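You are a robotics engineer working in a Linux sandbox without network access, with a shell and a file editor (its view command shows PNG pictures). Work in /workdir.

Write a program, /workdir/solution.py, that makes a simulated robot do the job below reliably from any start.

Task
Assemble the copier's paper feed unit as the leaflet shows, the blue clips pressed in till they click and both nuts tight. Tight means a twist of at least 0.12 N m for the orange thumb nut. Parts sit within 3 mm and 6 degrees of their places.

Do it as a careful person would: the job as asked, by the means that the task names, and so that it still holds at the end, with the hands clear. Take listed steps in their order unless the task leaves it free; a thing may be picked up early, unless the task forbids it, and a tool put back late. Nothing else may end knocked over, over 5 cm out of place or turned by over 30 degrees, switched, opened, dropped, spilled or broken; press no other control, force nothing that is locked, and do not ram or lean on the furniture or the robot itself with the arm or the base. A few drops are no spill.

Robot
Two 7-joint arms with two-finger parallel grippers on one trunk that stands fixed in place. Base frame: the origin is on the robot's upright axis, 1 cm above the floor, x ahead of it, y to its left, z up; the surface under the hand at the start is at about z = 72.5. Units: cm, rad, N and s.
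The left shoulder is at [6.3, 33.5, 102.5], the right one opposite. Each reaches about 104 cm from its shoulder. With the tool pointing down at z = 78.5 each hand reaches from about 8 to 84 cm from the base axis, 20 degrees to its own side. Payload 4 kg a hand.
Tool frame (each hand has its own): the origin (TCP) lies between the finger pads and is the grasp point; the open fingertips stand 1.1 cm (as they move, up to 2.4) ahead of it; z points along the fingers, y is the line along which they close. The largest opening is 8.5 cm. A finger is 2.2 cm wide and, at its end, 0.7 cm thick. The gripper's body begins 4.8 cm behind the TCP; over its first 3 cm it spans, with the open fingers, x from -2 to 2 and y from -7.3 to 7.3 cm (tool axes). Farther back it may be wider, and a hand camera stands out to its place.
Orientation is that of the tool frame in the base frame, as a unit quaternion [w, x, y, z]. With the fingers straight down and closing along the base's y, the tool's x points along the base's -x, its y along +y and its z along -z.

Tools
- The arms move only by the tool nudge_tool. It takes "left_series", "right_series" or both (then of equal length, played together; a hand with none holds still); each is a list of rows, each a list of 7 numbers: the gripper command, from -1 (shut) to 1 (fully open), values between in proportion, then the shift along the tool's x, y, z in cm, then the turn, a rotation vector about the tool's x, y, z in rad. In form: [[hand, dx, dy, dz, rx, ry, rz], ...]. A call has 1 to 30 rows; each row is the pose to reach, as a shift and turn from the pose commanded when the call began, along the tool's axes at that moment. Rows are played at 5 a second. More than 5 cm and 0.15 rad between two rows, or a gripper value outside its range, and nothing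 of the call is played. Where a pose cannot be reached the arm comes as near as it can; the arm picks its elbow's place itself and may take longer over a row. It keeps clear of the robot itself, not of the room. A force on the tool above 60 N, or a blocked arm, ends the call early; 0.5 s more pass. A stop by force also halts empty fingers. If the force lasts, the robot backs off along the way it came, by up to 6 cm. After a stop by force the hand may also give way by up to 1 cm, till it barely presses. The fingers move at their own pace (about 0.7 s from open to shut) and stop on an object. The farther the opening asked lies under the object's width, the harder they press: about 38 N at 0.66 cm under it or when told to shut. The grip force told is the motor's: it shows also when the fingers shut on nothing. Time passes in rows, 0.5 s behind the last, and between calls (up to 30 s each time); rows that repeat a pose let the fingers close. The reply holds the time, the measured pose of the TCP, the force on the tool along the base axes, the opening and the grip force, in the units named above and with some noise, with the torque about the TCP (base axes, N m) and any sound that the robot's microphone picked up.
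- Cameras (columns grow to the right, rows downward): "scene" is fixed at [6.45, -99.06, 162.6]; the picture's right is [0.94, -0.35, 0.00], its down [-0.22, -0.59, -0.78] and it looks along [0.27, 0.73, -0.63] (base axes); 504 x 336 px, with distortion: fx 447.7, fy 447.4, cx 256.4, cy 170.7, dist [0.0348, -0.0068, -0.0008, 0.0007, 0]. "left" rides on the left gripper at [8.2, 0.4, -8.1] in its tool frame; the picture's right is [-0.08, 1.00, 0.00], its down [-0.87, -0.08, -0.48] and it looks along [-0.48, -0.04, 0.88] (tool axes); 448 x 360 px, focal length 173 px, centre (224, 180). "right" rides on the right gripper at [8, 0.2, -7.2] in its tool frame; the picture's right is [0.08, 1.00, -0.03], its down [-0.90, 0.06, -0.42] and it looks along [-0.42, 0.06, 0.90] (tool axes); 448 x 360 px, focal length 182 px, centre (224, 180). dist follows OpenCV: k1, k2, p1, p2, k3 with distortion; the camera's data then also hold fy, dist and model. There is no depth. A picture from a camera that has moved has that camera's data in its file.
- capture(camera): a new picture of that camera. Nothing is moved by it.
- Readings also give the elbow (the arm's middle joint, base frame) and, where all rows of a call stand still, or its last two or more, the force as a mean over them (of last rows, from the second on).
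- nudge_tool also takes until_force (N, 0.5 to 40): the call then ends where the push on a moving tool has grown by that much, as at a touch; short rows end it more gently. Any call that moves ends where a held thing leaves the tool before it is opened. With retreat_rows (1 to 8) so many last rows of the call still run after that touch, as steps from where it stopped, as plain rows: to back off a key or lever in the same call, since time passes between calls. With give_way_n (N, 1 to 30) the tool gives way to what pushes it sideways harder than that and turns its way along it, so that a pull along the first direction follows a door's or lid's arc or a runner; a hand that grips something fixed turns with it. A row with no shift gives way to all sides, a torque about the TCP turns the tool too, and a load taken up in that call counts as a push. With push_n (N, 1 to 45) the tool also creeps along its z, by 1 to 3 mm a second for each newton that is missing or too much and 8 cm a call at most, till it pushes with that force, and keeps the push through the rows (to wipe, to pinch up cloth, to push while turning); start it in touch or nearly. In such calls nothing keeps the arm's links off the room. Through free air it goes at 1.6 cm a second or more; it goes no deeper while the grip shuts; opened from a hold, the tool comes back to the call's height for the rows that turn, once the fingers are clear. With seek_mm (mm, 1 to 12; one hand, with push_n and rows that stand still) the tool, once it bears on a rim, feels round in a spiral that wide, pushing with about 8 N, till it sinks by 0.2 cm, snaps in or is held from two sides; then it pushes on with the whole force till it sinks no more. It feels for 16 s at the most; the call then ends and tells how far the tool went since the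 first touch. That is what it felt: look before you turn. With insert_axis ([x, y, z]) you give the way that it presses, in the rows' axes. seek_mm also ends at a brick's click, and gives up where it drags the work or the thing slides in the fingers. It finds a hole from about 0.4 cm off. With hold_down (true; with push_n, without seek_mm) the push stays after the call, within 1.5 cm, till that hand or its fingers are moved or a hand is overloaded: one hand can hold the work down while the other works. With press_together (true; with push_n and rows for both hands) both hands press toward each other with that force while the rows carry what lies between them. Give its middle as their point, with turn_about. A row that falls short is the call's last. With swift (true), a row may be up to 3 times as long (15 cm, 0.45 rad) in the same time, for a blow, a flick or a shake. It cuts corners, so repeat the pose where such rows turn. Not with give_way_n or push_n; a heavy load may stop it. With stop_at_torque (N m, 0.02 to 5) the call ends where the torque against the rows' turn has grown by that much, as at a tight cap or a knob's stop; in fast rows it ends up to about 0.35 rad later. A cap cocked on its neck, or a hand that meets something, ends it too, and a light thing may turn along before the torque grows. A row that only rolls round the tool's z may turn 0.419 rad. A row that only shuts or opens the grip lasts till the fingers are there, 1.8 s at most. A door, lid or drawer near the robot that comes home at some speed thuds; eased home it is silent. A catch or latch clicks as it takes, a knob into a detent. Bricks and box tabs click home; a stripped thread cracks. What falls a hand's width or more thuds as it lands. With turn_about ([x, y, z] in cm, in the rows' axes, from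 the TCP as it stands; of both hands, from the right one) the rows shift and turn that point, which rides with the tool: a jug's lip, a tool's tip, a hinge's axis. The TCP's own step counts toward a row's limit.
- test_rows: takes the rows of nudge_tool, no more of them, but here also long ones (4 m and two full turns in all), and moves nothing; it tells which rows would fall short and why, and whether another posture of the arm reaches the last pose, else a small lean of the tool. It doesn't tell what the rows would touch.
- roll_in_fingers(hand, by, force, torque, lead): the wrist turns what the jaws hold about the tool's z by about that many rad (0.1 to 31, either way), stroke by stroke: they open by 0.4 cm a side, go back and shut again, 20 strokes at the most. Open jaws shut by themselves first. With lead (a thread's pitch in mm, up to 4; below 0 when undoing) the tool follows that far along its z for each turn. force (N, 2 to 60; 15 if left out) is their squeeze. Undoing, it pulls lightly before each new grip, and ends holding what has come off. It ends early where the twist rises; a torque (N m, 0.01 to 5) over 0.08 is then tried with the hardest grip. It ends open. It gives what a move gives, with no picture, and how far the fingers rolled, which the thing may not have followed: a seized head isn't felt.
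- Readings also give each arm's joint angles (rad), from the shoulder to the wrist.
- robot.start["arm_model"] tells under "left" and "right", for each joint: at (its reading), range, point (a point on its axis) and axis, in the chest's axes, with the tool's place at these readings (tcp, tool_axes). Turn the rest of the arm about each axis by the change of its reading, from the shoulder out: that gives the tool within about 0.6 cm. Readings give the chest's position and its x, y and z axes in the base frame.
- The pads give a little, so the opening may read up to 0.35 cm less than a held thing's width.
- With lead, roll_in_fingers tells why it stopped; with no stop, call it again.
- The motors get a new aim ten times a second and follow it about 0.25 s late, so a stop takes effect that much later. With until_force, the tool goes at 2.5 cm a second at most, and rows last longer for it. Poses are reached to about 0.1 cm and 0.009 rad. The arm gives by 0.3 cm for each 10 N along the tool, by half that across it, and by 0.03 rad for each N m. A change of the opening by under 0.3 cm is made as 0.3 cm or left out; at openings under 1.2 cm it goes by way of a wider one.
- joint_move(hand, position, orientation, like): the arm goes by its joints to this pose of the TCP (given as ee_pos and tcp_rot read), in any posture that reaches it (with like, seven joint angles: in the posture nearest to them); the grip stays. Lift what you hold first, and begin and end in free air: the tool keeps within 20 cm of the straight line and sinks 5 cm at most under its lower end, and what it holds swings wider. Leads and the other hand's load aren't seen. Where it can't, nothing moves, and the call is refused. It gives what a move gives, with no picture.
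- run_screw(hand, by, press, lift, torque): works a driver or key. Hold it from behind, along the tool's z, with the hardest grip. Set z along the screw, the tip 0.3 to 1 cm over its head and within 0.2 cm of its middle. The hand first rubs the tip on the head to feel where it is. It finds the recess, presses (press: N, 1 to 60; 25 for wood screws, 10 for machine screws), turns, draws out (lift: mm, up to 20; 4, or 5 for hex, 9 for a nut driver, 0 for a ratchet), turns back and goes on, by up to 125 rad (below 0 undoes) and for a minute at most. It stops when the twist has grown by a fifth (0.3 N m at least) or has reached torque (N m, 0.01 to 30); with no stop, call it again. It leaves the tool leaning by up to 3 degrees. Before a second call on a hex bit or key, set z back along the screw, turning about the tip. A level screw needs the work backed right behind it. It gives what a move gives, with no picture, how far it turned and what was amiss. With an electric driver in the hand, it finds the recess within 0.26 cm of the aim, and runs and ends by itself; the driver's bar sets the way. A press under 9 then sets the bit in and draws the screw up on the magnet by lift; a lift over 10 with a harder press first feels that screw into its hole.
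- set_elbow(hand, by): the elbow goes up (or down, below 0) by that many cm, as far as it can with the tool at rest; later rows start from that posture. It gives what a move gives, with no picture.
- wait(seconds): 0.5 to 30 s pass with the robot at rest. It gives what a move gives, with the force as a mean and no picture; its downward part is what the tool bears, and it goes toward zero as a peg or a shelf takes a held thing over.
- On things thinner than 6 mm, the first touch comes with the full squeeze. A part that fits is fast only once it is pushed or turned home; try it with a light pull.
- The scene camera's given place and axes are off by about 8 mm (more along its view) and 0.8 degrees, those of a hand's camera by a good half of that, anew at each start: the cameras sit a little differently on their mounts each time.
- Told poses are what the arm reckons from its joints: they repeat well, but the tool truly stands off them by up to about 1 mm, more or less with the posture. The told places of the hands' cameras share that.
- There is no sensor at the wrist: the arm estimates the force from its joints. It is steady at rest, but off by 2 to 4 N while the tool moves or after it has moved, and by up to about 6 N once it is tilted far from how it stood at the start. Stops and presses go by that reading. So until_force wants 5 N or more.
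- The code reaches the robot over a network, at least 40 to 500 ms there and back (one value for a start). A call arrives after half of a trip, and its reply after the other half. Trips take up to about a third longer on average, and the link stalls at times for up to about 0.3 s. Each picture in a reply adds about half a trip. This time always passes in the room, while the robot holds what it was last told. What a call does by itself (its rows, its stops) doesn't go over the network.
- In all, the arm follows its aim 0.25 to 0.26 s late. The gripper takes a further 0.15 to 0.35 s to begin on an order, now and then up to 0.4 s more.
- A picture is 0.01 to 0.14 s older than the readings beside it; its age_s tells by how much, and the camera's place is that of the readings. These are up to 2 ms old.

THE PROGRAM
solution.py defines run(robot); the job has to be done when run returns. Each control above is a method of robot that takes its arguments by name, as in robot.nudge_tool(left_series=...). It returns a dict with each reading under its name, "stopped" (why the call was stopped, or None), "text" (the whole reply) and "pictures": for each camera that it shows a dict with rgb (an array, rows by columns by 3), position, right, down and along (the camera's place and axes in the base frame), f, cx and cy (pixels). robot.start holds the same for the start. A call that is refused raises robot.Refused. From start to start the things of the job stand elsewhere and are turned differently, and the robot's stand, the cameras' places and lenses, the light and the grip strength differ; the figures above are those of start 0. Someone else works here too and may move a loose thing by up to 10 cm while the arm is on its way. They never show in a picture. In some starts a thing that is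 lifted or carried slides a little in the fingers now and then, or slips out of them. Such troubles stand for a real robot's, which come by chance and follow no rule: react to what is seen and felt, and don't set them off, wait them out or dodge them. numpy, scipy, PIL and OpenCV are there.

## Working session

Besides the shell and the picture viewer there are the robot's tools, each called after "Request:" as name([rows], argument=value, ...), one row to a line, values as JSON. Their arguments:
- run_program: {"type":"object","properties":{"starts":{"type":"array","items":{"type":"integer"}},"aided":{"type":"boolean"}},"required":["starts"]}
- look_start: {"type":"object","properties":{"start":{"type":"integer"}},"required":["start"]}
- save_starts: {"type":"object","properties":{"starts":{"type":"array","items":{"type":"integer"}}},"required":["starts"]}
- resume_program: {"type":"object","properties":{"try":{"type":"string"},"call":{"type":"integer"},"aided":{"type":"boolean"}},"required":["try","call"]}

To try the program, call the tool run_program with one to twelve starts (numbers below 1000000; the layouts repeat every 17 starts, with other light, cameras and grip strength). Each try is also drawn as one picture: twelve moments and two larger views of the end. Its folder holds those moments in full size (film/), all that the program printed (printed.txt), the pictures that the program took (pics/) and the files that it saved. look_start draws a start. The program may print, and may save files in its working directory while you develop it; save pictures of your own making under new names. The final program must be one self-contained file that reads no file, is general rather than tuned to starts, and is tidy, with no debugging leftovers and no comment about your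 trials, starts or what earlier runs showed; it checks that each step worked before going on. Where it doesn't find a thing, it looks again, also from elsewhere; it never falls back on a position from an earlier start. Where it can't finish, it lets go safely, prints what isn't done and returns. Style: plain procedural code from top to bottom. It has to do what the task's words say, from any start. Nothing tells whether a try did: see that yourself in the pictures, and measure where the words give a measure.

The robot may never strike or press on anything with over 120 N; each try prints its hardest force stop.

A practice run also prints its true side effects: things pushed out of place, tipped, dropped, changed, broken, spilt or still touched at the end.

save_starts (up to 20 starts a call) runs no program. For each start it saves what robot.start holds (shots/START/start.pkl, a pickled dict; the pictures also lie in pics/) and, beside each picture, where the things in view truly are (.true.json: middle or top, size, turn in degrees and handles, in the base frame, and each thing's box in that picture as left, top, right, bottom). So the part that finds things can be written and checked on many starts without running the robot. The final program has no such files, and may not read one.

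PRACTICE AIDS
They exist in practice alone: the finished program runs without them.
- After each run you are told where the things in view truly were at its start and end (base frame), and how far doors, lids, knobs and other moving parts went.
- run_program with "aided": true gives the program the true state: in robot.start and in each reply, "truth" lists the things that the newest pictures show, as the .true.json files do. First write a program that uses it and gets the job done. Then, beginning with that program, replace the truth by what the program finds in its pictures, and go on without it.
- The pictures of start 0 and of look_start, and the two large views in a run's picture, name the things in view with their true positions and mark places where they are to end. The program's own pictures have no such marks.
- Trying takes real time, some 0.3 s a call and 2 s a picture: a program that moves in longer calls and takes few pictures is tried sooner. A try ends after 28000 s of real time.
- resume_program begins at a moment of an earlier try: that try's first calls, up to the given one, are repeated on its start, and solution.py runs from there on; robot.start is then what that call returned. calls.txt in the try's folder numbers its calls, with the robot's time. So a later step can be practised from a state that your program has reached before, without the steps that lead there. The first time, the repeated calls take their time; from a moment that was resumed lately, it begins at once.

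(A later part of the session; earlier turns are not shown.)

Request:
run_program(starts=[0,2,5,8,13,16], aided=true)

```text
start 0: the program ran to its end; ended at 1581 s after 1211 calls; force stops 0; side effects: none; picture: runs/012_start0/film.png
truly, at the start (base frame, cm): pad spring middle [42.1, 3.9, 73.7], turned 156.0 degrees; cork separation pad middle [41.3, -5.4, 74.2], turned -84.0 degrees; white bearing middle [34.9, -2.3, 74.0], turned 171.0 degrees; white bearing middle [46.3, 20.3, 74.0], turned -160.0 degrees; white bearing middle [37.6, -9.5, 74.0], turned -149.0 degrees; white bearing middle [38.2, -32.0, 74.0], turned -6.0 degrees; green pick roller shaft middle [57.8, 26.0, 75.8], turned -84.0 degrees; black transport roller shaft middle [63.5, -25.7, 75.8], turned -84.0 degrees; paper guide middle [51.1, 25.0, 74.6], turned -91.0 degrees; blue bearing clip middle [32.9, 12.5, 73.8], turned 41.0 degrees; blue bearing clip middle [38.3, 4.0, 73.8], turned 144.0 degrees; blue bearing clip middle [42.2, -34.9, 73.8], turned -105.0 degrees; orange thumb nut middle [58.5, 5.8, 73.8], turned 35.0 degrees; orange thumb nut middle [40.0, -20.9, 73.8], turned -166.0 degrees; feed unit frame middle [51.5, -0.4, 76.4], turned -84.0 degrees; feed unit job board middle [50.1, -0.6, 74.3], turned -84.0 degrees
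truly, at the end (base frame, cm): green pick roller shaft middle [51.2, -2.0, 76.8], turned -82.0 degrees; black transport roller shaft middle [55.7, -1.2, 76.8], turned -82.0 degrees; paper guide middle [53.4, -1.1, 78.9], turned -82.0 degrees; blue bearing clip middle [54.3, 8.3, 78.2], turned 98.0 degrees; blue bearing clip middle [57.0, -9.9, 78.2], turned 98.0 degrees; blue bearing clip middle [49.7, 7.7, 78.2], turned 98.0 degrees; blue bearing clip middle [52.4, -10.6, 78.2], turned -82.0 degrees; orange thumb nut middle [39.7, 7.4, 74.0], turned -1.0 degrees; orange thumb nut middle [54.3, -7.7, 79.8], turned 5.0 degrees
Not fitted: 2 x nut (the nut is not where it was).

start 2: the program ran to its end; ended at 549 s after 433 calls; force stops 0; side effects: none; picture: runs/012_start2/film.png
truly, at the start (base frame, cm): pad spring middle [39.8, -10.5, 74.3], turned 87.0 degrees; cork separation pad middle [39.2, -4.2, 74.8], turned -90.0 degrees; white bearing middle [62.8, 8.3, 74.6], turned -97.0 degrees; white bearing middle [30.9, 13.5, 74.4], turned 46.0 degrees; white bearing middle [35.6, -29.5, 74.6], turned -58.0 degrees; white bearing middle [40.2, -17.6, 74.6], turned -128.0 degrees; green pick roller shaft middle [59.1, 25.9, 76.5], turned 90.0 degrees; black transport roller shaft middle [59.6, -27.0, 76.5], turned -90.0 degrees; paper guide middle [51.1, 26.2, 75.2], turned 109.0 degrees; blue bearing clip middle [45.6, 15.9, 74.4], turned -143.0 degrees; blue bearing clip middle [36.3, 26.1, 74.4], turned -43.0 degrees; blue bearing clip middle [31.7, 10.7, 74.4], turned 78.0 degrees; blue bearing clip middle [32.0, -11.9, 74.4], turned -99.0 degrees; orange thumb nut middle [33.6, -14.8, 74.5], turned 77.0 degrees; orange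 thumb nut middle [52.0, -22.3, 74.5], turned -70.0 degrees; feed unit frame middle [50.0, -0.2, 77.1], turned -90.0 degrees
truly, at the end (base frame, cm): pad spring middle [38.1, 17.5, 74.4], turned 0.0 degrees; cork separation pad middle [39.2, -4.2, 74.8], turned -90.0 degrees; white bearing middle [62.8, 8.3, 74.6], turned -97.0 degrees; white bearing middle [30.9, 13.5, 74.4], turned 46.0 degrees; white bearing middle [35.6, -29.5, 74.6], turned -58.0 degrees; white bearing middle [40.2, -17.6, 74.6], turned -128.0 degrees; green pick roller shaft middle [59.1, 25.9, 76.5], turned 90.0 degrees; black transport roller shaft middle [59.6, -27.0, 76.5], turned -90.0 degrees; paper guide middle [51.1, 26.2, 75.2], turned 109.0 degrees; blue bearing clip middle [45.6, 15.9, 74.4], turned -143.0 degrees; blue bearing clip middle [36.3, 26.1, 74.4], turned -43.0 degrees; blue bearing clip middle [31.7, 10.7, 74.4], turned 78.0 degrees; blue bearing clip middle [32.0, -11.9, 74.4], turned -99.0 degrees; orange thumb nut middle [33.6, -14.8, 74.5], turned 77.0 degrees; orange thumb nut middle [52.0, -22.3, 74.5], turned -70.0 degrees
Not fitted: 1 x spring, 1 x pad, 4 x bearing, 1 x green shaft, 1 x black shaft, 4 x clip, 1 x guide, 2 x nut (the spring has moved).

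start 5: the program ran to its end; ended at 285 s after 221 calls; force stops 0; side effects: none; picture: runs/012_start5/film.png
truly, at the start (base frame, cm): pad spring middle [37.2, 17.1, 75.1], turned 10.0 degrees; cork separation pad middle [35.7, 6.8, 75.6], turned -88.0 degrees; white bearing middle [55.1, 19.1, 75.4], turned -178.0 degrees; white bearing middle [31.8, 3.6, 75.4], turned 140.0 degrees; white bearing middle [32.0, -16.6, 75.4], turned -78.0 degrees; white bearing middle [54.8, 8.1, 75.4], turned -123.0 degrees; green pick roller shaft middle [54.4, 36.6, 77.2], turned 92.0 degrees; black transport roller shaft middle [56.0, -15.0, 77.2], turned -88.0 degrees; paper guide middle [45.1, 33.4, 75.6], turned 80.0 degrees; blue bearing clip middle [25.8, 31.3, 74.8], turned -125.0 degrees; blue bearing clip middle [31.0, 27.5, 75.2], turned 85.0 degrees; blue bearing clip middle [30.1, 18.2, 75.2], turned 164.0 degrees; blue bearing clip middle [38.7, 0.2, 75.2], turned -91.0 degrees; orange thumb nut middle [48.7, -22.6, 75.2], turned -165.0 degrees; orange thumb nut middle [38.2, -9.1, 75.2], turned -7.0 degrees; feed unit frame middle [46.1, 11.0, 77.7], turned -88.0 degrees
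truly, at the end (base frame, cm): pad spring middle [37.2, 17.1, 75.1], turned 10.0 degrees; cork separation pad middle [35.7, 6.8, 75.6], turned -88.0 degrees; white bearing middle [55.1, 19.1, 75.4], turned -178.0 degrees; white bearing middle [31.8, 3.6, 75.4], turned 140.0 degrees; white bearing middle [32.0, -16.6, 75.4], turned -78.0 degrees; white bearing middle [54.8, 8.1, 75.4], turned -123.0 degrees; green pick roller shaft middle [54.4, 36.6, 77.2], turned 92.0 degrees; black transport roller shaft middle [56.0, -15.0, 77.2], turned -88.0 degrees; paper guide middle [45.1, 33.4, 75.6], turned 80.0 degrees; blue bearing clip middle [25.8, 31.3, 74.8], turned -125.0 degrees; blue bearing clip middle [31.0, 27.5, 75.2], turned 85.0 degrees; blue bearing clip middle [30.1, 18.2, 75.2], turned 164.0 degrees; blue bearing clip middle [38.7, 0.2, 75.2], turned -91.0 degrees; orange thumb nut middle [48.7, -22.6, 75.2], turned -165.0 degrees; orange thumb nut middle [38.2, -9.1, 75.2], turned -7.0 degrees; feed unit frame middle [46.1, 11.0, 77.7], turned -88.0 degrees
Not fitted: 1 x spring, 1 x pad, 4 x bearing, 1 x green shaft, 1 x black shaft, 4 x clip, 1 x guide, 2 x nut (the spring has moved).

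start 8: the program ran to its end; ended at 1539 s after 1109 calls; force stops 0; side effects: feed nut1 was turned back after it was tightened; picture: runs/012_start8/film.png
truly, at the start (base frame, cm): pad spring middle [42.0, -2.4, 74.5], turned 62.0 degrees; cork separation pad middle [39.3, -6.8, 75.0], turned -85.0 degrees; white bearing middle [29.8, 8.4, 74.2], turned 92.0 degrees; white bearing middle [29.8, 0.3, 74.1], turned -31.0 degrees; white bearing middle [41.6, -24.8, 74.8], turned -112.0 degrees; white bearing middle [51.2, -23.1, 74.8], turned 129.0 degrees; green pick roller shaft middle [56.5, 23.7, 76.6], turned 95.0 degrees; black transport roller shaft middle [60.6, -27.5, 76.6], turned -85.0 degrees; paper guide middle [49.6, 21.3, 75.3], turned -85.0 degrees; blue bearing clip middle [32.8, 6.8, 74.6], turned 148.0 degrees; blue bearing clip middle [31.3, 16.1, 74.6], turned -61.0 degrees; blue bearing clip middle [38.4, -25.9, 74.6], turned 10.0 degrees; blue bearing clip middle [60.9, -9.7, 74.6], turned -164.0 degrees; orange thumb nut middle [56.6, -35.4, 74.6], turned -9.0 degrees; orange thumb nut middle [33.3, -4.0, 74.6], turned 86.0 degrees; feed unit frame middle [49.5, -2.2, 77.1], turned -85.0 degrees
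truly, at the end (base frame, cm): white bearing middle [48.2, 5.9, 77.1], turned 96.0 degrees; white bearing middle [52.8, 6.3, 77.1], turned -84.0 degrees; green pick roller shaft middle [49.2, -3.6, 77.5], turned -84.0 degrees; black transport roller shaft middle [53.8, -3.1, 77.5], turned -84.0 degrees; paper guide middle [51.5, -2.9, 79.7], turned -84.0 degrees; blue bearing clip middle [54.6, -11.7, 78.9], turned -84.0 degrees; blue bearing clip middle [52.8, 6.4, 78.9], turned 96.0 degrees; blue bearing clip middle [48.2, 5.9, 78.9], turned -84.0 degrees; blue bearing clip middle [50.1, -12.2, 78.9], turned 96.0 degrees; orange thumb nut middle [42.9, -7.5, 74.8], turned -171.0 degrees; orange thumb nut middle [52.1, -9.4, 80.4], turned 135.0 degrees
Not fitted: 2 x nut (the nut is not where it was).

start 13: the program ran to its end; ended at 269 s after 224 calls; force stops 0; side effects: none; picture: runs/012_start13/film.png
truly, at the start (base frame, cm): pad spring middle [60.3, 6.2, 75.2], turned -45.0 degrees; cork separation pad middle [57.1, -3.8, 75.7], turned -96.0 degrees; white bearing middle [55.0, 18.9, 75.5], turned -65.0 degrees; white bearing middle [56.2, 11.6, 75.5], turned -169.0 degrees; white bearing middle [74.8, -9.7, 75.5], turned 20.0 degrees; white bearing middle [67.8, -34.6, 75.5], turned 120.0 degrees; green pick roller shaft middle [79.1, 22.1, 77.3], turned 84.0 degrees; black transport roller shaft middle [73.5, -27.4, 77.3], turned -96.0 degrees; paper guide middle [72.0, 21.1, 76.1], turned -96.0 degrees; blue bearing clip middle [55.7, 30.0, 75.3], turned 177.0 degrees; blue bearing clip middle [82.0, -0.3, 75.3], turned -172.0 degrees; blue bearing clip middle [68.6, -25.6, 75.3], turned -28.0 degrees; blue bearing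 clip middle [60.1, -25.5, 75.6], turned 2.0 degrees; orange thumb nut middle [49.5, -12.9, 75.4], turned 172.0 degrees; orange thumb nut middle [59.9, -15.0, 75.4], turned 93.0 degrees; feed unit frame middle [67.6, -1.3, 77.8], turned -96.0 degrees
truly, at the end (base frame, cm): pad spring middle [60.9, 7.3, 75.2], turned -32.0 degrees; cork separation pad middle [57.1, -3.9, 75.7], turned -96.0 degrees; white bearing middle [55.1, 18.8, 75.5], turned -65.0 degrees; white bearing middle [56.2, 11.5, 75.5], turned -169.0 degrees; white bearing middle [74.9, -9.8, 75.5], turned 20.0 degrees; green pick roller shaft middle [79.1, 22.0, 77.3], turned 84.0 degrees; black transport roller shaft middle [73.6, -27.4, 77.3], turned -96.0 degrees; paper guide middle [72.1, 21.1, 76.1], turned -96.0 degrees; blue bearing clip middle [64.9, 27.2, 75.3], turned 90.0 degrees; blue bearing clip middle [82.1, -0.4, 75.3], turned -173.0 degrees; blue bearing clip middle [60.2, -25.6, 75.6], turned 2.0 degrees; orange thumb nut middle [49.6, -13.0, 75.4], turned 172.0 degrees; orange thumb nut middle [60.0, -15.1, 75.4], turned 93.0 degrees
Not fitted: 1 x spring, 1 x pad, 4 x bearing, 1 x green shaft, 1 x black shaft, 4 x clip, 1 x guide, 2 x nut (the fingers missed the spring).

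start 16: the program ran to its end; ended at 2092 s after 1210 calls; force stops 0; side effects: feed nut1 was turned back after it was tightened; picture: runs/012_start16/film.png
truly, at the start (base frame, cm): pad spring middle [32.8, 5.9, 73.8], turned -116.0 degrees; cork separation pad middle [33.2, -4.9, 74.3], turned -94.0 degrees; white bearing middle [33.4, 27.1, 74.1], turned 71.0 degrees; white bearing middle [37.0, 15.8, 74.1], turned -125.0 degrees; white bearing middle [26.9, -0.6, 74.1], turned 58.0 degrees; white bearing middle [34.6, -14.3, 74.1], turned -164.0 degrees; green pick roller shaft middle [55.2, 23.3, 75.9], turned -94.0 degrees; black transport roller shaft middle [51.5, -29.0, 75.9], turned -94.0 degrees; paper guide middle [48.8, 21.6, 74.7], turned -103.0 degrees; blue bearing clip middle [59.4, 21.1, 73.9], turned -152.0 degrees; blue bearing clip middle [27.8, 6.7, 73.9], turned -108.0 degrees; blue bearing clip middle [55.0, 2.8, 73.9], turned -107.0 degrees; blue bearing clip middle [27.2, -22.0, 73.9], turned 152.0 degrees; orange thumb nut middle [40.4, -21.0, 73.9], turned -140.0 degrees; orange thumb nut middle [25.5, -29.3, 73.9], turned 90.0 degrees; feed unit frame middle [44.2, -1.8, 76.5], turned -94.0 degrees
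truly, at the end (base frame, cm): cork separation pad middle [44.1, -3.2, 75.2], turned -92.0 degrees; white bearing middle [49.0, 5.8, 76.4], turned 88.0 degrees; white bearing middle [44.3, 6.0, 76.4], turned -92.0 degrees; white bearing middle [43.7, -12.6, 76.4], turned 88.0 degrees; green pick roller shaft middle [44.0, -3.8, 76.9], turned -92.0 degrees; black transport roller shaft middle [48.7, -3.9, 76.9], turned -92.0 degrees; paper guide middle [46.4, -3.3, 79.1], turned -92.0 degrees; blue bearing clip middle [48.4, -12.7, 78.3], turned -92.0 degrees; blue bearing clip middle [44.3, 6.0, 78.3], turned 88.0 degrees; blue bearing clip middle [49.0, 5.9, 78.3], turned -92.0 degrees; blue bearing clip middle [43.7, -12.5, 78.3], turned 88.0 degrees; orange thumb nut middle [40.2, -10.4, 74.1], turned 141.0 degrees; orange thumb nut middle [46.2, -10.0, 79.9], turned 163.0 degrees
Not fitted: 2 x nut (the nut is not where it was).
```

```bash
cd /workdir/runs; for s in 2 5 13; do echo "--- $s"; grep -v stock 012_start$s/log.txt | cut -c1-200 | head -24; done
```

```text
--- 2
90 c104 == spring cpu 36
124 c110 inspect spring 36 ([10.37, -10.38, 0.63], 0, 0, 2.9, 0.69, 'T[0.1, 0.0, 0.0] t0')
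124 c111 plan fit right [ 0.    -0.     2.055] [ 0.     0.    -0.    -4.173] [-0.    -0.     0.    -1.564]
127 c113 hover 37 [ 0.028  0.057 -0.   ] 0.55 0.85
132 c116 grip 1.28 1.3 58.0
138 c119 hold 38 ([0.01, -0.0, 0.01], -0.0, 0.9, 0.44) ([-0.77, -0.0, 0.13], 0.8, 3.5, 0.7) SLID T[0.0, 0.8, 0.2] t0
138 c119 frame [-0.073 -0.11   0.04   0.     0.    -0.   ] [0.987]
138 c119 SETBACK the spring sits badly in the fingers
145 c122 hold 39 ([-0.0, -0.0, 0.0], 0.0, -1.3, 0.33) ([0.62, -0.0, -0.01], -1.0, 2.9, 0.56) SLID T[0.2, -0.3, -0.1] t46
149 c124 lowered [-0.009 -0.028 -0.028]
154 c127 == spring cpu 37
158 c133 inspect spring 41 ([10.61, -10.27, 0.5], 0, 0, 3.1, 0.73, 'T[0.2, -0.0, 0.1] t0')
158 c134 plan fit right [-0.    -0.     2.055] [ 0.    -0.     0.    -4.181] [ 0.    -0.     0.    -1.564]
161 c136 hover 42 [ 0.033  0.064 -0.   ] 0.51 0.61
166 c139 grip 1.28 1.3 57.1
172 c142 hold 43 ([-0.01, 0.0, -0.0], 0.0, 1.8, 0.46) ([-0.71, -0.0, 0.09], 0.82, 3.6, 0.7) SLID T[0.0, 0.8, 0.3] t0
172 c142 frame [-0.055 -0.095  0.048  0.     0.    -0.001] [0.973]
172 c142 SETBACK the spring sits badly in the fingers
179 c145 hold 44 ([0.0, -0.0, 0.0], 0.0, -1.1, 0.06) ([0.46, 0.01, 0.13], -0.83, 1.9, 0.61) SLID T[0.3, -0.5, 0.0] t47
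183 c147 lowered [-0.01   0.046 -0.196]
188 c150 == spring cpu 38
191 c156 inspect spring 46 ([10.84, -10.06, 0.59], 0, 0, 3.2, 0.68, 'T[0.1, 0.0, 0.1] t0')
191 c157 plan fit right [ 0.    -0.     2.055] [ 0.    0.   -0.   -0.55] [-0.    -0.     0.    -1.564]
197 c159 hover 47 [ 0.001 -0.114 -0.   ] 0.61 0.04
--- 5
90 c104 == spring cpu 37
128 c111 inspect spring 36 ([4.4, -22.48, -0.27], 1, 100, 2.6, 0.57, 'T[13.4, 11.2, 0.9] t0')
128 c112 plan move spring left 1.27 [-0.142  0.     2.316] [-0.048 -0.002  0.    -3.105] [32.624 -5.205 77.426 -0.175  0.     0.    -4.712]
132 c114 hover 37 [-0.031 -0.     0.   ] 0.24 -0.22
132 c114 SETBACK the spring has moved
133 c115 == spring cpu 39
135 c121 inspect spring 39 ([5.42, -22.28, 0.39], 1, 105, 3.2, 0.56, 'T[13.2, 12.2, 0.2] t0')
135 c122 plan move spring left 1.27 [-0.139  0.     2.163] [-0.033 -0.001  0.    -3.12 ] [32.624 -5.034 77.244 -0.266  0.     0.    -4.712]
140 c124 hover 40 [ 0.14  -0.025 -0.   ] 0.24 0.17
140 c124 SETBACK the spring has moved
141 c125 == spring cpu 42
143 c131 inspect spring 42 ([6.26, -22.09, 1.09], 1, 105, 3.3, 0.46, 'T[13.0, 13.1, -0.5] t0')
149 c133 plan move spring right 1.27 [0.407 0.    2.476] [ 0.084  0.997 -0.    -0.034] [31.116 -5.064 77.039 -0.216 -0.806  0.    -0.262]
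156 c136 hover 43 [ 0.276 -0.246 -0.   ] 0.36 0.94
161 c139 grip 0.0 1.27 24.2
163 c140 SETBACK the fingers missed the spring
165 c141 == spring cpu 44
177 c149 inspect spring 45 ([6.1, -21.77, 1.91], 1, 105, 3.6, 0.54, 'T[12.6, 12.9, -1.3] t0')
177 c150 plan move spring left 1.27 [0.707 0.    2.336] [-0.021  1.     0.    -6.224] [31.407 -5.142 77.165 -0.216 -0.808  0.    -6.545]
185 c153 hover 46 [ 0.061  0.004 -0.   ] 0.07 -0.7
185 c153 SETBACK the spring has moved
187 c154 == spring cpu 46
194 c161 inspect spring 48 ([5.39, -21.98, 1.41], 1, 104, 3.7, 0.56, 'T[12.9, 12.2, -0.8] t0')
199 c165 plan move spring left 1.27 [ 0.405 -0.     2.478] [ 0.01   1.    -0.    -6.262] [31.146 -5.072 77.065 -0.212 -0.79   0.    -6.545]
--- 13
83 c86 == spring cpu 33
121 c93 inspect spring 30 ([-6.55, -8.2, 0.55], 0, 0, 2.8, 0.67, 'T[0.0, -0.0, 0.0] t0')
125 c95 plan fit right [0.    0.    2.081] [ 0.   -0.    0.   -4.23] [ 0.    -0.     0.    -4.827]
129 c97 hover 31 [ 0.076  0.013 -0.   ] 0.68 0.93
136 c100 grip 1.16 1.22 95.3
139 c103 hold 32 ([0.01, 0.01, 0.01], -0.0, 0.4, 0.62) ([0.11, -0.0, -0.53], 0.84, 2.5, 0.74) SLID T[-0.0, 0.1, -0.5] t0
139 c103 frame [-0.046 -0.073  0.059  0.     0.     0.002] [0.967]
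139 c103 SETBACK the spring sits badly in the fingers
148 c108 == spring cpu 34
170 c127 inspect spring 38 ([-33.79, -16.32, 0.1], 1, 107, 2.0, 0.63, 'T[5.6, -26.9, 0.5] t0')
174 c133 inspect clip 40 ([-29.63, -15.49, 0.61], 1, 96, 2.8, 0.62, 'T[0.0, -0.1, 0.1] t96')
174 c134 plan move clip left 1.62 [1.196 0.    1.919] [ 0.    -0.     0.    -3.194] [64.915 28.461 77.146 -0.     0.     0.    -4.712]
177 c136 hover 41 [ 0.006 -0.026 -0.   ] 0.76 0.8
183 c139 grip 1.68 1.62 94.4
188 c142 hold 42 ([-0.01, 0.0, -0.0], 0.0, 0.8, 0.63) ([-0.11, 0.01, 0.19], 0.06, 1.2, 0.67)  T[-0.0, -0.0, 0.1] t95
192 c144 lowered [-0.007 -0.017  0.009]
196 c146 == spring cpu 38
201 c152 inspect spring 44 ([-35.08, -16.41, 0.29], 1, 105, 3.9, 0.62, 'T[5.5, -28.2, 0.3] t0')
201 c153 plan move spring left 1.22 [-0.134 -0.     2.326] [ 0.032 -0.004  0.    -3.253] [56.739 26.667 77.498 -0.261  0.     0.    -4.712]
203 c155 hover 45 [0.029 0.036 0.   ] 0.53 0.89
209 c158 grip 0.0 1.22 75.1
211 c159 SETBACK the fingers missed the spring
212 c160 == spring cpu 38
215 c166 inspect spring 47 ([-35.13, -16.35, 0.02], 1, 90, 2.5, 0.4, 'T[5.5, -28.2, 0.6] t0')
```

```bash
cd /workdir/runs && for s in 0 8 16; do echo "--- $s"; grep -c . 012_start$s/log.txt; grep -E "SETBACK|SLID" 012_start$s/log.txt | cut -c1-200 | head -24; done; awk '/== nut/{f=1} f' 012_start8/log.txt | cut -c1-200 | head -50
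```

```text
--- 0
333
148 c122 hold 39 ([-0.01, -0.01, -0.01], -0.0, 1.7, 0.5) ([-0.52, 0.0, -0.73], 0.78, 3.5, 0.68) SLID T[0.1, -0.5, -0.5] t0
148 c122 SETBACK the spring sits badly in the fingers
152 c125 hold 40 ([0.0, 0.0, 0.0], -0.0, -1.6, 0.16) ([0.25, 0.0, 0.91], -0.82, 2.4, 0.74) SLID T[-0.4, -0.2, 0.0] t45
528 c375 SETBACK the fingers missed the clip
534 c382 SETBACK the clip is not where it was
565 c400 hold 101 ([0.01, 0.0, 0.01], 0.0, 0.3, 0.43) ([-0.19, -0.0, 0.65], 0.06, 3.4, 0.82) SLID T[-0.9, -0.0, 0.2] t6
633 c445 hold 111 ([-0.0, -0.0, -0.0], -0.0, 1.1, 0.71) ([-0.55, -0.0, 0.8], 0.09, 2.3, 0.83) SLID T[-0.0, 0.9, 0.2] t1
696 c489 hold 121 ([0.01, -0.01, 0.01], -0.0, 1.6, 0.69) ([0.07, -0.01, 0.11], 0.11, 3.1, 0.82) SLID T[0.0, 0.1, 0.1] t1
955 c616 SETBACK the nut did not come tight
973 c630 SETBACK the nut is not where it was
1067 c674 SETBACK the nut did not come tight
1082 c688 SETBACK the nut is not where it was
1153 c758 SETBACK the nut slipped
1244 c844 SETBACK the nut is not where it was
1258 c863 SETBACK the nut is not where it was
1266 c870 SETBACK the nut is not where it was
1316 c933 SETBACK the nut is not where it was
1371 c996 SETBACK the nut is not where it was
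1428 c1059 SETBACK the nut is not where it was
1483 c1122 SETBACK the nut is not where it was
1555 c1194 SETBACK the right hand fell short
1577 c1209 SETBACK the nut is not where it was
--- 8
419
296 c246 SETBACK the left hand fell short
449 c354 hold 96 ([0.02, -0.0, 0.01], -0.0, -0.1, 0.27) ([0.04, 0.0, 0.21], 0.06, 2.7, 0.82) SLID T[-0.2, -0.0, 0.1] t6
735 c559 hold 138 ([0.0, -0.0, 0.0], 0.0, 0.3, 0.38) ([-0.68, 0.0, -0.82], 0.13, 1.6, 0.52) SLID T[-0.0, 0.1, -1.2] t9
794 c598 hold 145 ([0.0, 0.0, 0.0], -0.0, -0.2, 0.68) ([0.02, 0.0, -0.04], -0.06, 0.6, 0.83) SLID T[-0.0, 0.1, -0.2] t0
816 c609 SETBACK the clip did not go in
865 c638 hold 151 ([0.01, 0.0, 0.01], -0.0, -0.3, 0.67) ([-0.06, 0.0, 0.14], -0.05, 0.7, 0.87) SLID T[-0.0, 0.0, 0.0] t0
1068 c720 SETBACK the nut did not come tight
1084 c734 SETBACK the nut is not where it was
1092 c741 SETBACK the nut is not where it was
1197 c837 SETBACK the nut did not go in
1305 c936 SETBACK the nut did not go in
1375 c983 SETBACK the nut did not go in
1465 c1030 SETBACK the nut did not come tight
1479 c1044 SETBACK the nut is not where it was
1533 c1107 SETBACK the nut is not where it was
--- 16
427
274 c186 SETBACK the bearing has moved
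281 c193 SETBACK the bearing is not where it was
681 c444 SETBACK the left hand fell short
726 c468 SETBACK the left hand fell short
732 c471 hold 123 ([0.02, 0.01, 0.02], -0.0, 1.4, 0.57) ([-0.08, 0.0, 0.28], -0.14, 3.0, 0.92) SLID T[0.0, 0.1, 0.2] t90
843 c535 SETBACK the left hand fell short
891 c559 SETBACK the left hand fell short
937 c584 hold 145 ([0.01, -0.0, 0.01], -0.0, 0.4, 0.36) ([-0.59, -0.0, -0.64], 0.1, 2.2, 0.53) SLID T[0.1, -0.0, -0.9] t1
1112 c681 SETBACK the clip did not go in
1174 c717 SETBACK the clip sits badly in the fingers
1253 c762 hold 178 ([0.01, 0.0, 0.01], -0.0, 0.2, 0.32) ([-0.29, -0.0, 0.58], 0.07, 1.6, 0.6) SLID T[0.0, -0.7, 0.2] t2
1553 c883 SETBACK the nut did not come tight
1573 c895 SETBACK the nut is not where it was
1660 c949 SETBACK the nut did not go in
1793 c1001 SETBACK the nut did not come tight
1812 c1015 SETBACK the nut is not where it was
1943 c1105 SETBACK the nut is not where it was
1952 c1112 SETBACK the nut is not where it was
2079 c1201 SETBACK the nut is not where it was
2086 c1208 SETBACK the nut is not where it was
929 c680 == nut cpu 74
938 c687 inspect nut 162 ([0.54, -16.23, 0.71], 0, 0, 2.6, 0.88, 'T[0.0, -0.0, -0.0] t0')
938 c688 plan fit right [0.    0.    2.246] [ 0.    -0.     0.    -4.214] [ 0.     0.    -0.    -4.109]
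941 c690 hover 163 [ 0.032  0.028 -0.   ] 0.91 0.95
947 c693 grip 1.85 1.89 87.1
950 c696 hold 164 ([0.0, -0.0, 0.0], -0.0, 2.4, 0.75) ([0.01, -0.0, 0.03], 0.02, 2.4, 0.7)  T[-0.0, -0.1, 0.0] t0
950 c696 frame [ 0.123  0.018 -0.027  0.001 -0.     0.002] [0.939]
952 c698 hold 165 ([0.0, -0.0, 0.0], -0.0, 2.2, 0.75) ([-0.0, -0.0, 0.04], 0.02, 2.3, 0.72)  T[0.0, -0.1, -0.0] t0
952 c698 frame [ 0.13   0.042 -0.023  0.001 -0.     0.001] [0.9]
956 c700 lowered [-0.016 -0.007  0.38 ]
1017 c701 roll 14.66 [-0.016 -0.037  0.22 ] None None
1035 c703 roll 14.66 [-0.216  0.063  0.24 ] the grip shut on nothing None
1040 c705 roll 14.66 [-0.116  0.413  0.31 ] the jaws are shut, and hold nothing None
1043 c707 roll 14.66 [-0.296  0.253  0.29 ] the jaws are shut, and hold nothing None
1047 c709 roll 14.66 [-0.246  0.253  0.36 ] the jaws are shut, and hold nothing None
1051 c711 roll 14.66 [-0.246  0.233  0.24 ] the jaws are shut, and hold nothing None
1055 c713 roll 14.66 [-0.256  0.213  0.36 ] the jaws are shut, and hold nothing None
1058 c715 roll 14.66 [-0.216  0.213  0.28 ] the jaws are shut, and hold nothing None
1062 c717 roll 14.66 [-0.146  0.243  0.28 ] the jaws are shut, and hold nothing None
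1066 c719 roll 14.66 [-0.326  0.223  0.3  ] the jaws are shut, and hold nothing None
1068 c720 SETBACK the nut did not come tight
1071 c723 hold 166 ([-0.0, 0.0, -0.0], 0.0, -3.9, 0.07) ([-0.6, -0.0, 0.65], -0.63, -3.1, 0.0)  T[18.6, -5.1, 4.2] t0
1074 c725 lowered [ 0.017  0.026 -0.325]
1079 c728 == nut cpu 76
1084 c734 inspect nut 168 ([-0.73, -16.47, 0.56], 1, 71, -2.2, 0.14, 'T[19.0, -6.4, 5.8] t0')
1084 c734 SETBACK the nut is not where it was
1086 c735 == nut cpu 76
1092 c741 inspect nut 170 ([34.17, 5.77, 0.35], 1, 72, -1.6, 0.23, 'T[0.7, 0.0, 0.3] t0')
1092 c741 SETBACK the nut is not where it was
1094 c742 == nut cpu 76
1137 c798 stock nut [2.8, -0.0, -0.9, -0.6] 1
1143 c804 inspect nut 190 ([34.2, 6.58, 0.73], 0, 0, 2.4, 0.91, 'T[-0.1, 0.0, -0.0] t0')
1143 c805 plan fit right [ 0.    -0.     2.246] [-0.    -0.     0.    -4.714] [ 0.     0.    -0.    -4.633]
1147 c807 hover 191 [-0.015 -0.    -0.   ] 0.95 1.24
1152 c810 grip 1.89 1.89 86.4
1156 c813 hold 192 ([0.02, -0.0, 0.02], -0.0, 1.0, 0.92) ([0.0, -0.0, 0.06], -0.01, 1.1, 0.94)  T[-0.1, -0.1, 0.0] t0
1156 c813 frame [0. 0. 0. 0. 0. 0.] [0.]
1157 c815 hold 193 ([0.01, -0.0, 0.01], -0.0, 1.4, 0.9) ([0.07, -0.0, -0.05], 0.01, 1.5, 0.91)  T[-0.1, -0.0, -0.1] t0
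1157 c815 frame [-0.009 -0.004  0.    -0.     0.     0.   ] [0.028]
1159 c817 lowered [-0.021 -0.027  1.027]
1162 c818 ring 0.06 [-0.001 -0.007  1.027] [-1.5 -2.9  4.2]
1164 c819 ring 0.1 [ 0.119 -0.027  1.067] [-3.5 -1.9  4.6]
1167 c820 ring 0.14 [ 0.129 -0.007  1.067] [-2.7 -1.6  5.1]
1170 c821 ring 0.18 [ 0.169 -0.057  1.067] [-1.1 -0.6  4.2]
1172 c822 ring 0.23 [ 0.219 -0.087  1.037] [-1.4 -2.9  3.3]
1175 c823 ring 0.28 [ 0.259 -0.097  1.037] [-2.  -1.2  3.9]
1177 c826 hold 194 ([0.0, 0.0, 0.0], -0.0, 1.0, 0.9) ([0.09, -0.0, -0.08], 0.02, 1.1, 0.91)  T[-0.0, -0.1, -0.0] t0
1177 c826 frame [0. 0. 0. 0. 0. 0.] [0.]
1178 c828 hold 195 ([0.0, -0.0, 0.0], -0.0, 1.3, 0.94) ([0.06, -0.0, -0.07], 0.01, 1.3, 0.92)  T[-0.0, -0.1, -0.0] t0
1178 c828 frame [0. 0. 0. 0. 0. 0.] [0.]
```

```bash
cd /workdir/runs && awk '$1>=699 && $1<=728' 012_start8/moves.txt | cut -c1-230; echo; grep roll 011_start0/moves.txt | cut -c1-260; grep -h " roll " 012_start0/log.txt 012_start16/log.txt | grep -v "jaws are shut"
```

```text
699 953.2 r nudge 1  [6.5  0.11 9.55] F [0.9, -1.3, 0.4] w 1.85 86.7 
700 955.5 r nudge 10 {'until_force': 6} [6.46 0.1  8.89] F [-2.7, -0.9, 0.8] w 1.85 86.2 {'stopped': 'touch'}
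701 1016.7 r roll_ 0 {'hand': 'right', 'by': 31, 'torque': 0.2, 'lead': 0.8} [6.49 0.1  8.73] F [-0.8, -1.3, -1.0] w 2.72 0.1 {'fingers rolled': 14.661, 'strokes': 6}
702 1018.5 r nudge 21  [6.51 0.13 8.72] F [0.1, 0.2, -0.2] w 2.76 0.0 {'right hand out of reach, approached as far as the arm can': 'row 4 (row 4: joint 7 at its end (1 is at the shoulder); short by 0.0 cm and 0.087 rad)'}
703 1035.4 r roll_ 0 {'hand': 'right', 'by': 31, 'torque': 0.2, 'lead': 0.8} [ 6.38 -0.09  8.75] F [0.5, -0.5, -0.3] w 0.0 68.2 {'stopped': 'the grip shut on nothing'}
704 1037.0 r nudge 5  [ 5.95 -0.01  8.78] F [-1.8, 4.5, 0.0] w 2.72 1.0 
705 1039.7 r roll_ 0 {'hand': 'right', 'by': 31, 'torque': 0.2, 'lead': 0.8} [6.04 0.04 8.82] F [-1.3, -0.8, -0.2] w 0.0 67.0 {'stopped': 'the jaws are shut, and hold nothing'}
706 1041.0 r nudge 1  [ 6.09 -0.22  8.77] F [-4.5, 5.0, 1.8] w 2.68 0.2 
707 1043.4 r roll_ 0 {'hand': 'right', 'by': 31, 'torque': 0.2, 'lead': 0.8} [ 6.18 -0.15  8.8 ] F [-1.2, -1.4, 0.6] w 0.0 68.8 {'stopped': 'the jaws are shut, and hold nothing'}
708 1044.7 r nudge 1  [ 6.05 -0.15  8.77] F [-6.7, 4.6, 0.1] w 2.68 0.0 
709 1047.4 r roll_ 0 {'hand': 'right', 'by': 31, 'torque': 0.2, 'lead': 0.8} [ 6.19 -0.1   8.87] F [-1.0, -0.7, -0.1] w 0.0 68.1 {'stopped': 'the jaws are shut, and hold nothing'}
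710 1048.7 r nudge 1  [ 6.06 -0.18  8.74] F [-5.1, 2.9, -0.4] w 2.68 0.0 
711 1051.0 r roll_ 0 {'hand': 'right', 'by': 31, 'torque': 0.2, 'lead': 0.8} [ 6.21 -0.11  8.75] F [-0.7, -0.7, 0.5] w 0.0 68.8 {'stopped': 'the jaws are shut, and hold nothing'}
712 1052.3 r nudge 1  [ 6.13 -0.19  8.72] F [-7.6, 3.3, 0.4] w 2.72 0.0 
713 1054.7 r roll_ 0 {'hand': 'right', 'by': 31, 'torque': 0.2, 'lead': 0.8} [ 6.23 -0.12  8.87] F [-0.3, 0.3, -0.1] w 0.0 66.3 {'stopped': 'the jaws are shut, and hold nothing'}
714 1056.0 r nudge 1  [ 6.07 -0.15  8.7 ] F [-4.7, 4.1, -0.4] w 2.72 0.1 
715 1058.4 r roll_ 0 {'hand': 'right', 'by': 31, 'torque': 0.2, 'lead': 0.8} [ 6.23 -0.08  8.79] F [-0.9, 0.6, 0.3] w 0.0 65.9 {'stopped': 'the jaws are shut, and hold nothing'}
716 1059.7 r nudge 1  [ 6.08 -0.14  8.8 ] F [-4.5, 2.9, -0.9] w 2.68 0.0 
717 1062.4 r roll_ 0 {'hand': 'right', 'by': 31, 'torque': 0.2, 'lead': 0.8} [ 6.2  -0.    8.79] F [-1.7, -1.5, -0.1] w 0.0 68.8 {'stopped': 'the jaws are shut, and hold nothing'}
718 1063.7 r nudge 1  [ 6.09 -0.2   8.76] F [-6.6, 2.6, 0.7] w 2.68 0.1 
719 1066.3 r roll_ 0 {'hand': 'right', 'by': 31, 'torque': 0.2, 'lead': 0.8} [ 6.21 -0.19  8.81] F [-0.2, -0.8, -0.6] w 0.0 68.8 {'stopped': 'the jaws are shut, and hold nothing'}
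720 1067.6 r nudge 1  [ 6.04 -0.18  8.77] F [-4.5, 2.2, 0.4] w 2.68 0.0 
721 1069.0 r nudge 4  [ 6.41  0.1  11.83] F [-0.2, -0.9, -0.7] w 2.68 0.0 
722 1070.9 r nudge 6  [  0.56 -16.21   4.43] F [-1.5, -0.1, 0.4] w 2.68 0.0 
724 1072.0 r nudge 2  [  0.54 -16.15   3.56] F [-1.0, -1.4, 1.4] w 2.68 0.1 
725 1074.0 r nudge 7 {'until_force': 6} [  0.48 -16.19   2.61] F [-0.4, -0.4, 1.3] w 2.68 0.0 
726 1075.5 r nudge 2  [  0.49 -16.19   2.6 ] F [-0.3, -0.3, 1.2] w 2.41 0.0 
727 1077.3 r nudge 6  [  0.49 -16.23   7.69] F [-1.1, -1.5, -1.2] w 2.41 0.1 
728 1078.9 r nudge 4  [  0.49 -16.21  10.64] F [-0.3, -1.3, -2.0] w 2.41 0.0 

501 803.1 r roll_ 0 {'hand': 'right', 'by': 20, 'torque': 0.14, 'lead': 0.8} [6.66 0.15 9.16] F [0.8, -0.8, -0.1] w 2.79 0.1 {'fingers rolled': 14.137, 'strokes': 6}
503 875.4 r roll_ 0 {'hand': 'right', 'by': 20, 'torque': 0.14, 'lead': 0.8} [6.63 0.1  9.07] F [1.6, -0.7, -1.2] w 2.79 0.1 {'fingers rolled': 15.708, 'strokes': 6}
505 937.4 r roll_ 0 {'hand': 'right', 'by': 20, 'torque': 0.14, 'lead': 0.8} [6.65 0.14 9.06] F [0.2, -1.7, 0.7] w 2.79 0.0 {'stopped': 'the twist at the wrist rose to the torque asked for', 'fingers rolled': 9.652, 'strokes': 6}
902 c597 roll 13.96 [-0.002 -0.148  0.392] None None
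921 c599 roll 13.96 [-0.392 -0.088  0.232] the grip shut on nothing None
1029 c655 roll 3.67 [-0.163  0.021  0.16 ] the grip shut on nothing None
1488 c864 roll 14.14 [-0.106 -0.057  0.443] None None
1516 c866 roll 14.15 [ 0.094 -0.077 -0.577] the grip shut on nothing None
1750 c982 roll 2.23 [0.788 2.551 0.137] the grip shut on nothing None
```

View /workdir/runs/012_start8/film.png

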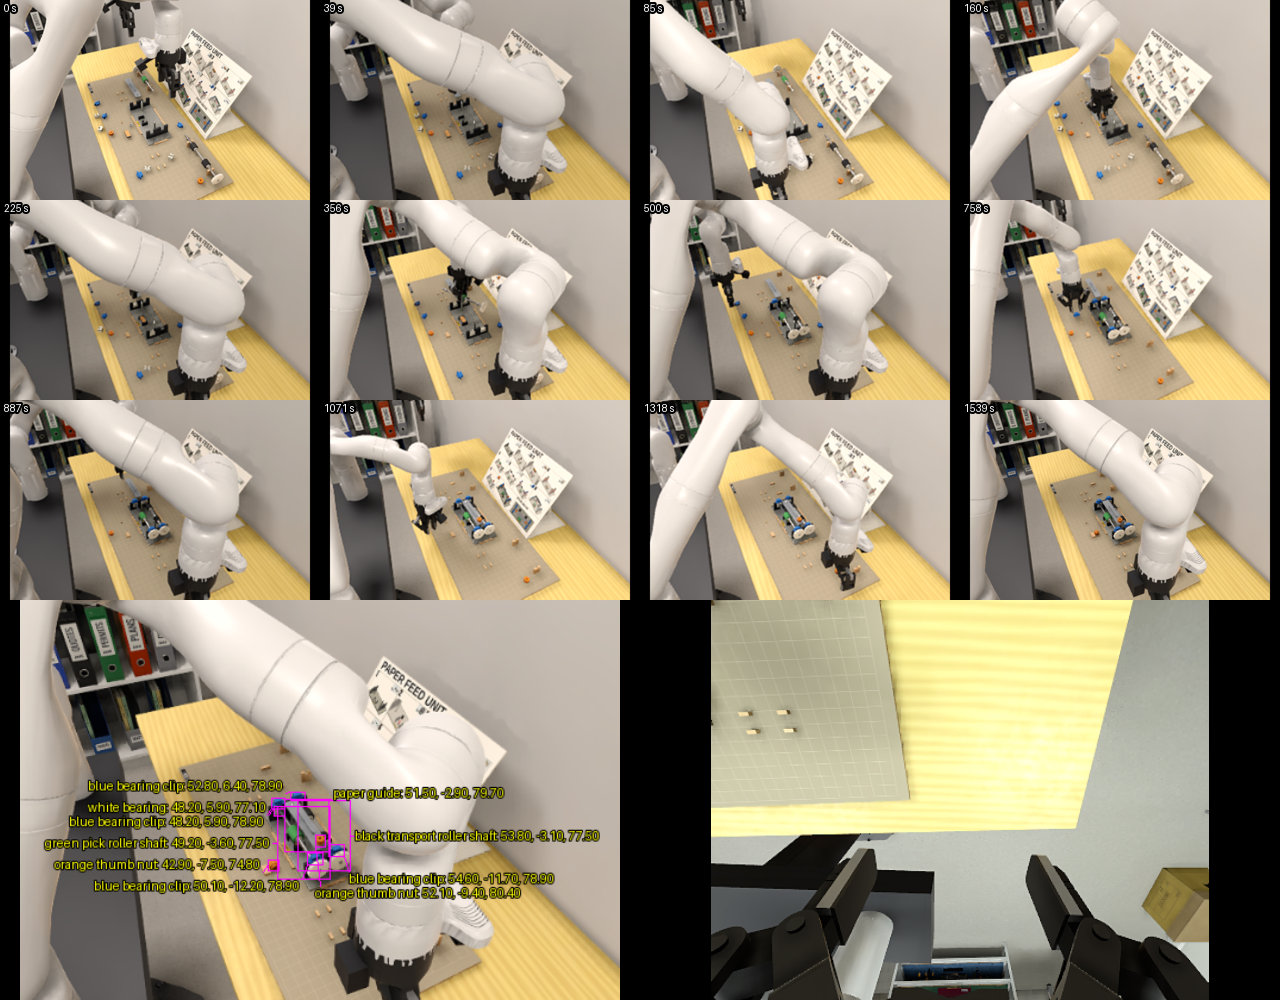

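```bash
cd /workdir/runs && awk '$1>=596 && $1<=600' 012_start0/moves.txt | cut -c1-290; echo; awk '$1>=863 && $1<=867' 012_start16/moves.txt | cut -c1-290; echo; awk '$1>=499 && $1<=507' 011_start0/moves.txt | cut -c1-290; cat ../dev/x3.py; grep -n "roll" 012_start8/calls.txt | head -3; grep "frame" 012_start8/log.txt | cut -c1-80 | tail -22 | head -12
```

```text
596 842.2 r nudge 10 {'until_force': 6} [6.52 0.01 9.05] F [-0.5, 0.0, -0.2] w 1.81 38.0 {'stopped': 'touch'}
597 901.5 r roll_ 0 {'hand': 'right', 'by': 31, 'torque': 0.2, 'lead': 0.8} [6.64 0.   8.97] F [-0.5, -0.2, -0.5] w 2.79 0.0 {'fingers rolled': 13.963, 'strokes': 5}
598 903.7 r nudge 21  [ 6.55 -0.03  8.92] F [-1.1, -0.5, -1.8] w 2.79 0.1 {'right hand out of reach, approached as far as the arm can': 'row 5 (row 5: joint 7 at its end (1 is at the shoulder); short by 0.0 cm and 0.105 rad)'}
599 920.7 r roll_ 0 {'hand': 'right', 'by': 31, 'torque': 0.2, 'lead': 0.8} [ 6.54 -0.38  8.81] F [0.4, 0.3, -0.1] w 0.0 30.3 {'stopped': 'the grip shut on nothing'}
600 923.1 r nudge 9  [ 6.   -0.06  8.83] F [-1.2, 4.6, -1.3] w 2.68 0.0 

863 1426.5 l nudge 10 {'until_force': 6} [6.69 0.06 9.2 ] F [1.4, 0.5, 1.2] w 1.88 74.9 {'stopped': 'touch'}
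864 1487.8 l roll_ 0 {'hand': 'left', 'by': 31, 'torque': 0.2, 'lead': 0.8} [ 6.72 -0.04  9.12] F [2.3, -0.1, 2.2] w 2.8 0.0 {'fingers rolled': 14.137, 'strokes': 6}
865 1490.2 l nudge 21  [ 6.73 -0.21  9.11] F [1.2, -0.3, 1.0] w 2.8 0.1 {'left hand out of reach, approached as far as the arm can': 'row 4 (row 4: joint 7 at its end (1 is at the shoulder); short by 0.2 cm and 0.07 rad)'}
866 1515.6 l roll_ 0 {'hand': 'left', 'by': 31, 'torque': 0.2, 'lead': 0.8} [6.73 0.16 8.1 ] F [1.3, -0.9, 2.0] w 0.4 71.4 {'stopped': 'the grip shut on nothing', 'fingers rolled': 0.017, 'strokes': 1}
867 1518.1 l nudge 8  [6.29 0.3  8.83] F [5.9, 5.4, -1.1] w 2.68 0.1 

499 739.4 r nudge 9  [6.66 0.06 9.26] F [-1.8, 0.8, 5.2] w 1.81 27.8 
500 741.9 r nudge 9  [6.66 0.07 9.25] F [-3.5, 0.6, 7.0] w 1.81 27.1 
501 803.1 r roll_ 0 {'hand': 'right', 'by': 20, 'torque': 0.14, 'lead': 0.8} [6.66 0.15 9.16] F [0.8, -0.8, -0.1] w 2.79 0.1 {'fingers rolled': 14.137, 'strokes': 6}
503 875.4 r roll_ 0 {'hand': 'right', 'by': 20, 'torque': 0.14, 'lead': 0.8} [6.63 0.1  9.07] F [1.6, -0.7, -1.2] w 2.79 0.1 {'fingers rolled': 15.708, 'strokes': 6}
505 937.4 r roll_ 0 {'hand': 'right', 'by': 20, 'torque': 0.14, 'lead': 0.8} [6.65 0.14 9.06] F [0.2, -1.7, 0.7] w 2.79 0.0 {'stopped': 'the twist at the wrist rose to the torque asked for', 'fingers rolled': 9.652, 'strokes': 6}
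507 938.6 r nudge 2  [6.65 0.14 9.05] F [0.3, -1.6, 0.8] w 2.53 0.0 
def run(robot):
    restore(robot, "/workdir/runs/010_start0/ck452.pkl")
    for kind in ("guide", "nut"):
        checkpoint(kind)
        advance(kind)
    checkpoint("end")
701:701 1016.7 s roll_in_fingers
703:703 1035.4 s roll_in_fingers
705:705 1039.7 s roll_in_fingers
863 c636 frame [ 0.122  0.059 -0.006  0.    -0.     0.001] [0.903]
865 c638 frame [ 0.128  0.044 -0.     0.    -0.     0.001] [0.84]
897 c660 frame [ 0.089  0.042 -0.021  0.    -0.     0.001] [0.898]
898 c662 frame [ 0.106  0.043 -0.018  0.    -0.     0.   ] [0.82]
921 c673 frame [ 0.084  0.008 -0.015  0.001 -0.     0.001] [0.839]
922 c675 frame [ 0.1    0.018 -0.002 -0.    -0.     0.   ] [0.845]
950 c696 frame [ 0.123  0.018 -0.027  0.001 -0.     0.002] [0.939]
952 c698 frame [ 0.13   0.042 -0.023  0.001 -0.     0.001] [0.9]
1156 c813 frame [0. 0. 0. 0. 0. 0.] [0.]
1157 c815 frame [-0.009 -0.004  0.    -0.     0.     0.   ] [0.028]
1177 c826 frame [0. 0. 0. 0. 0. 0.] [0.]
1178 c828 frame [0. 0. 0. 0. 0. 0.] [0.]
```

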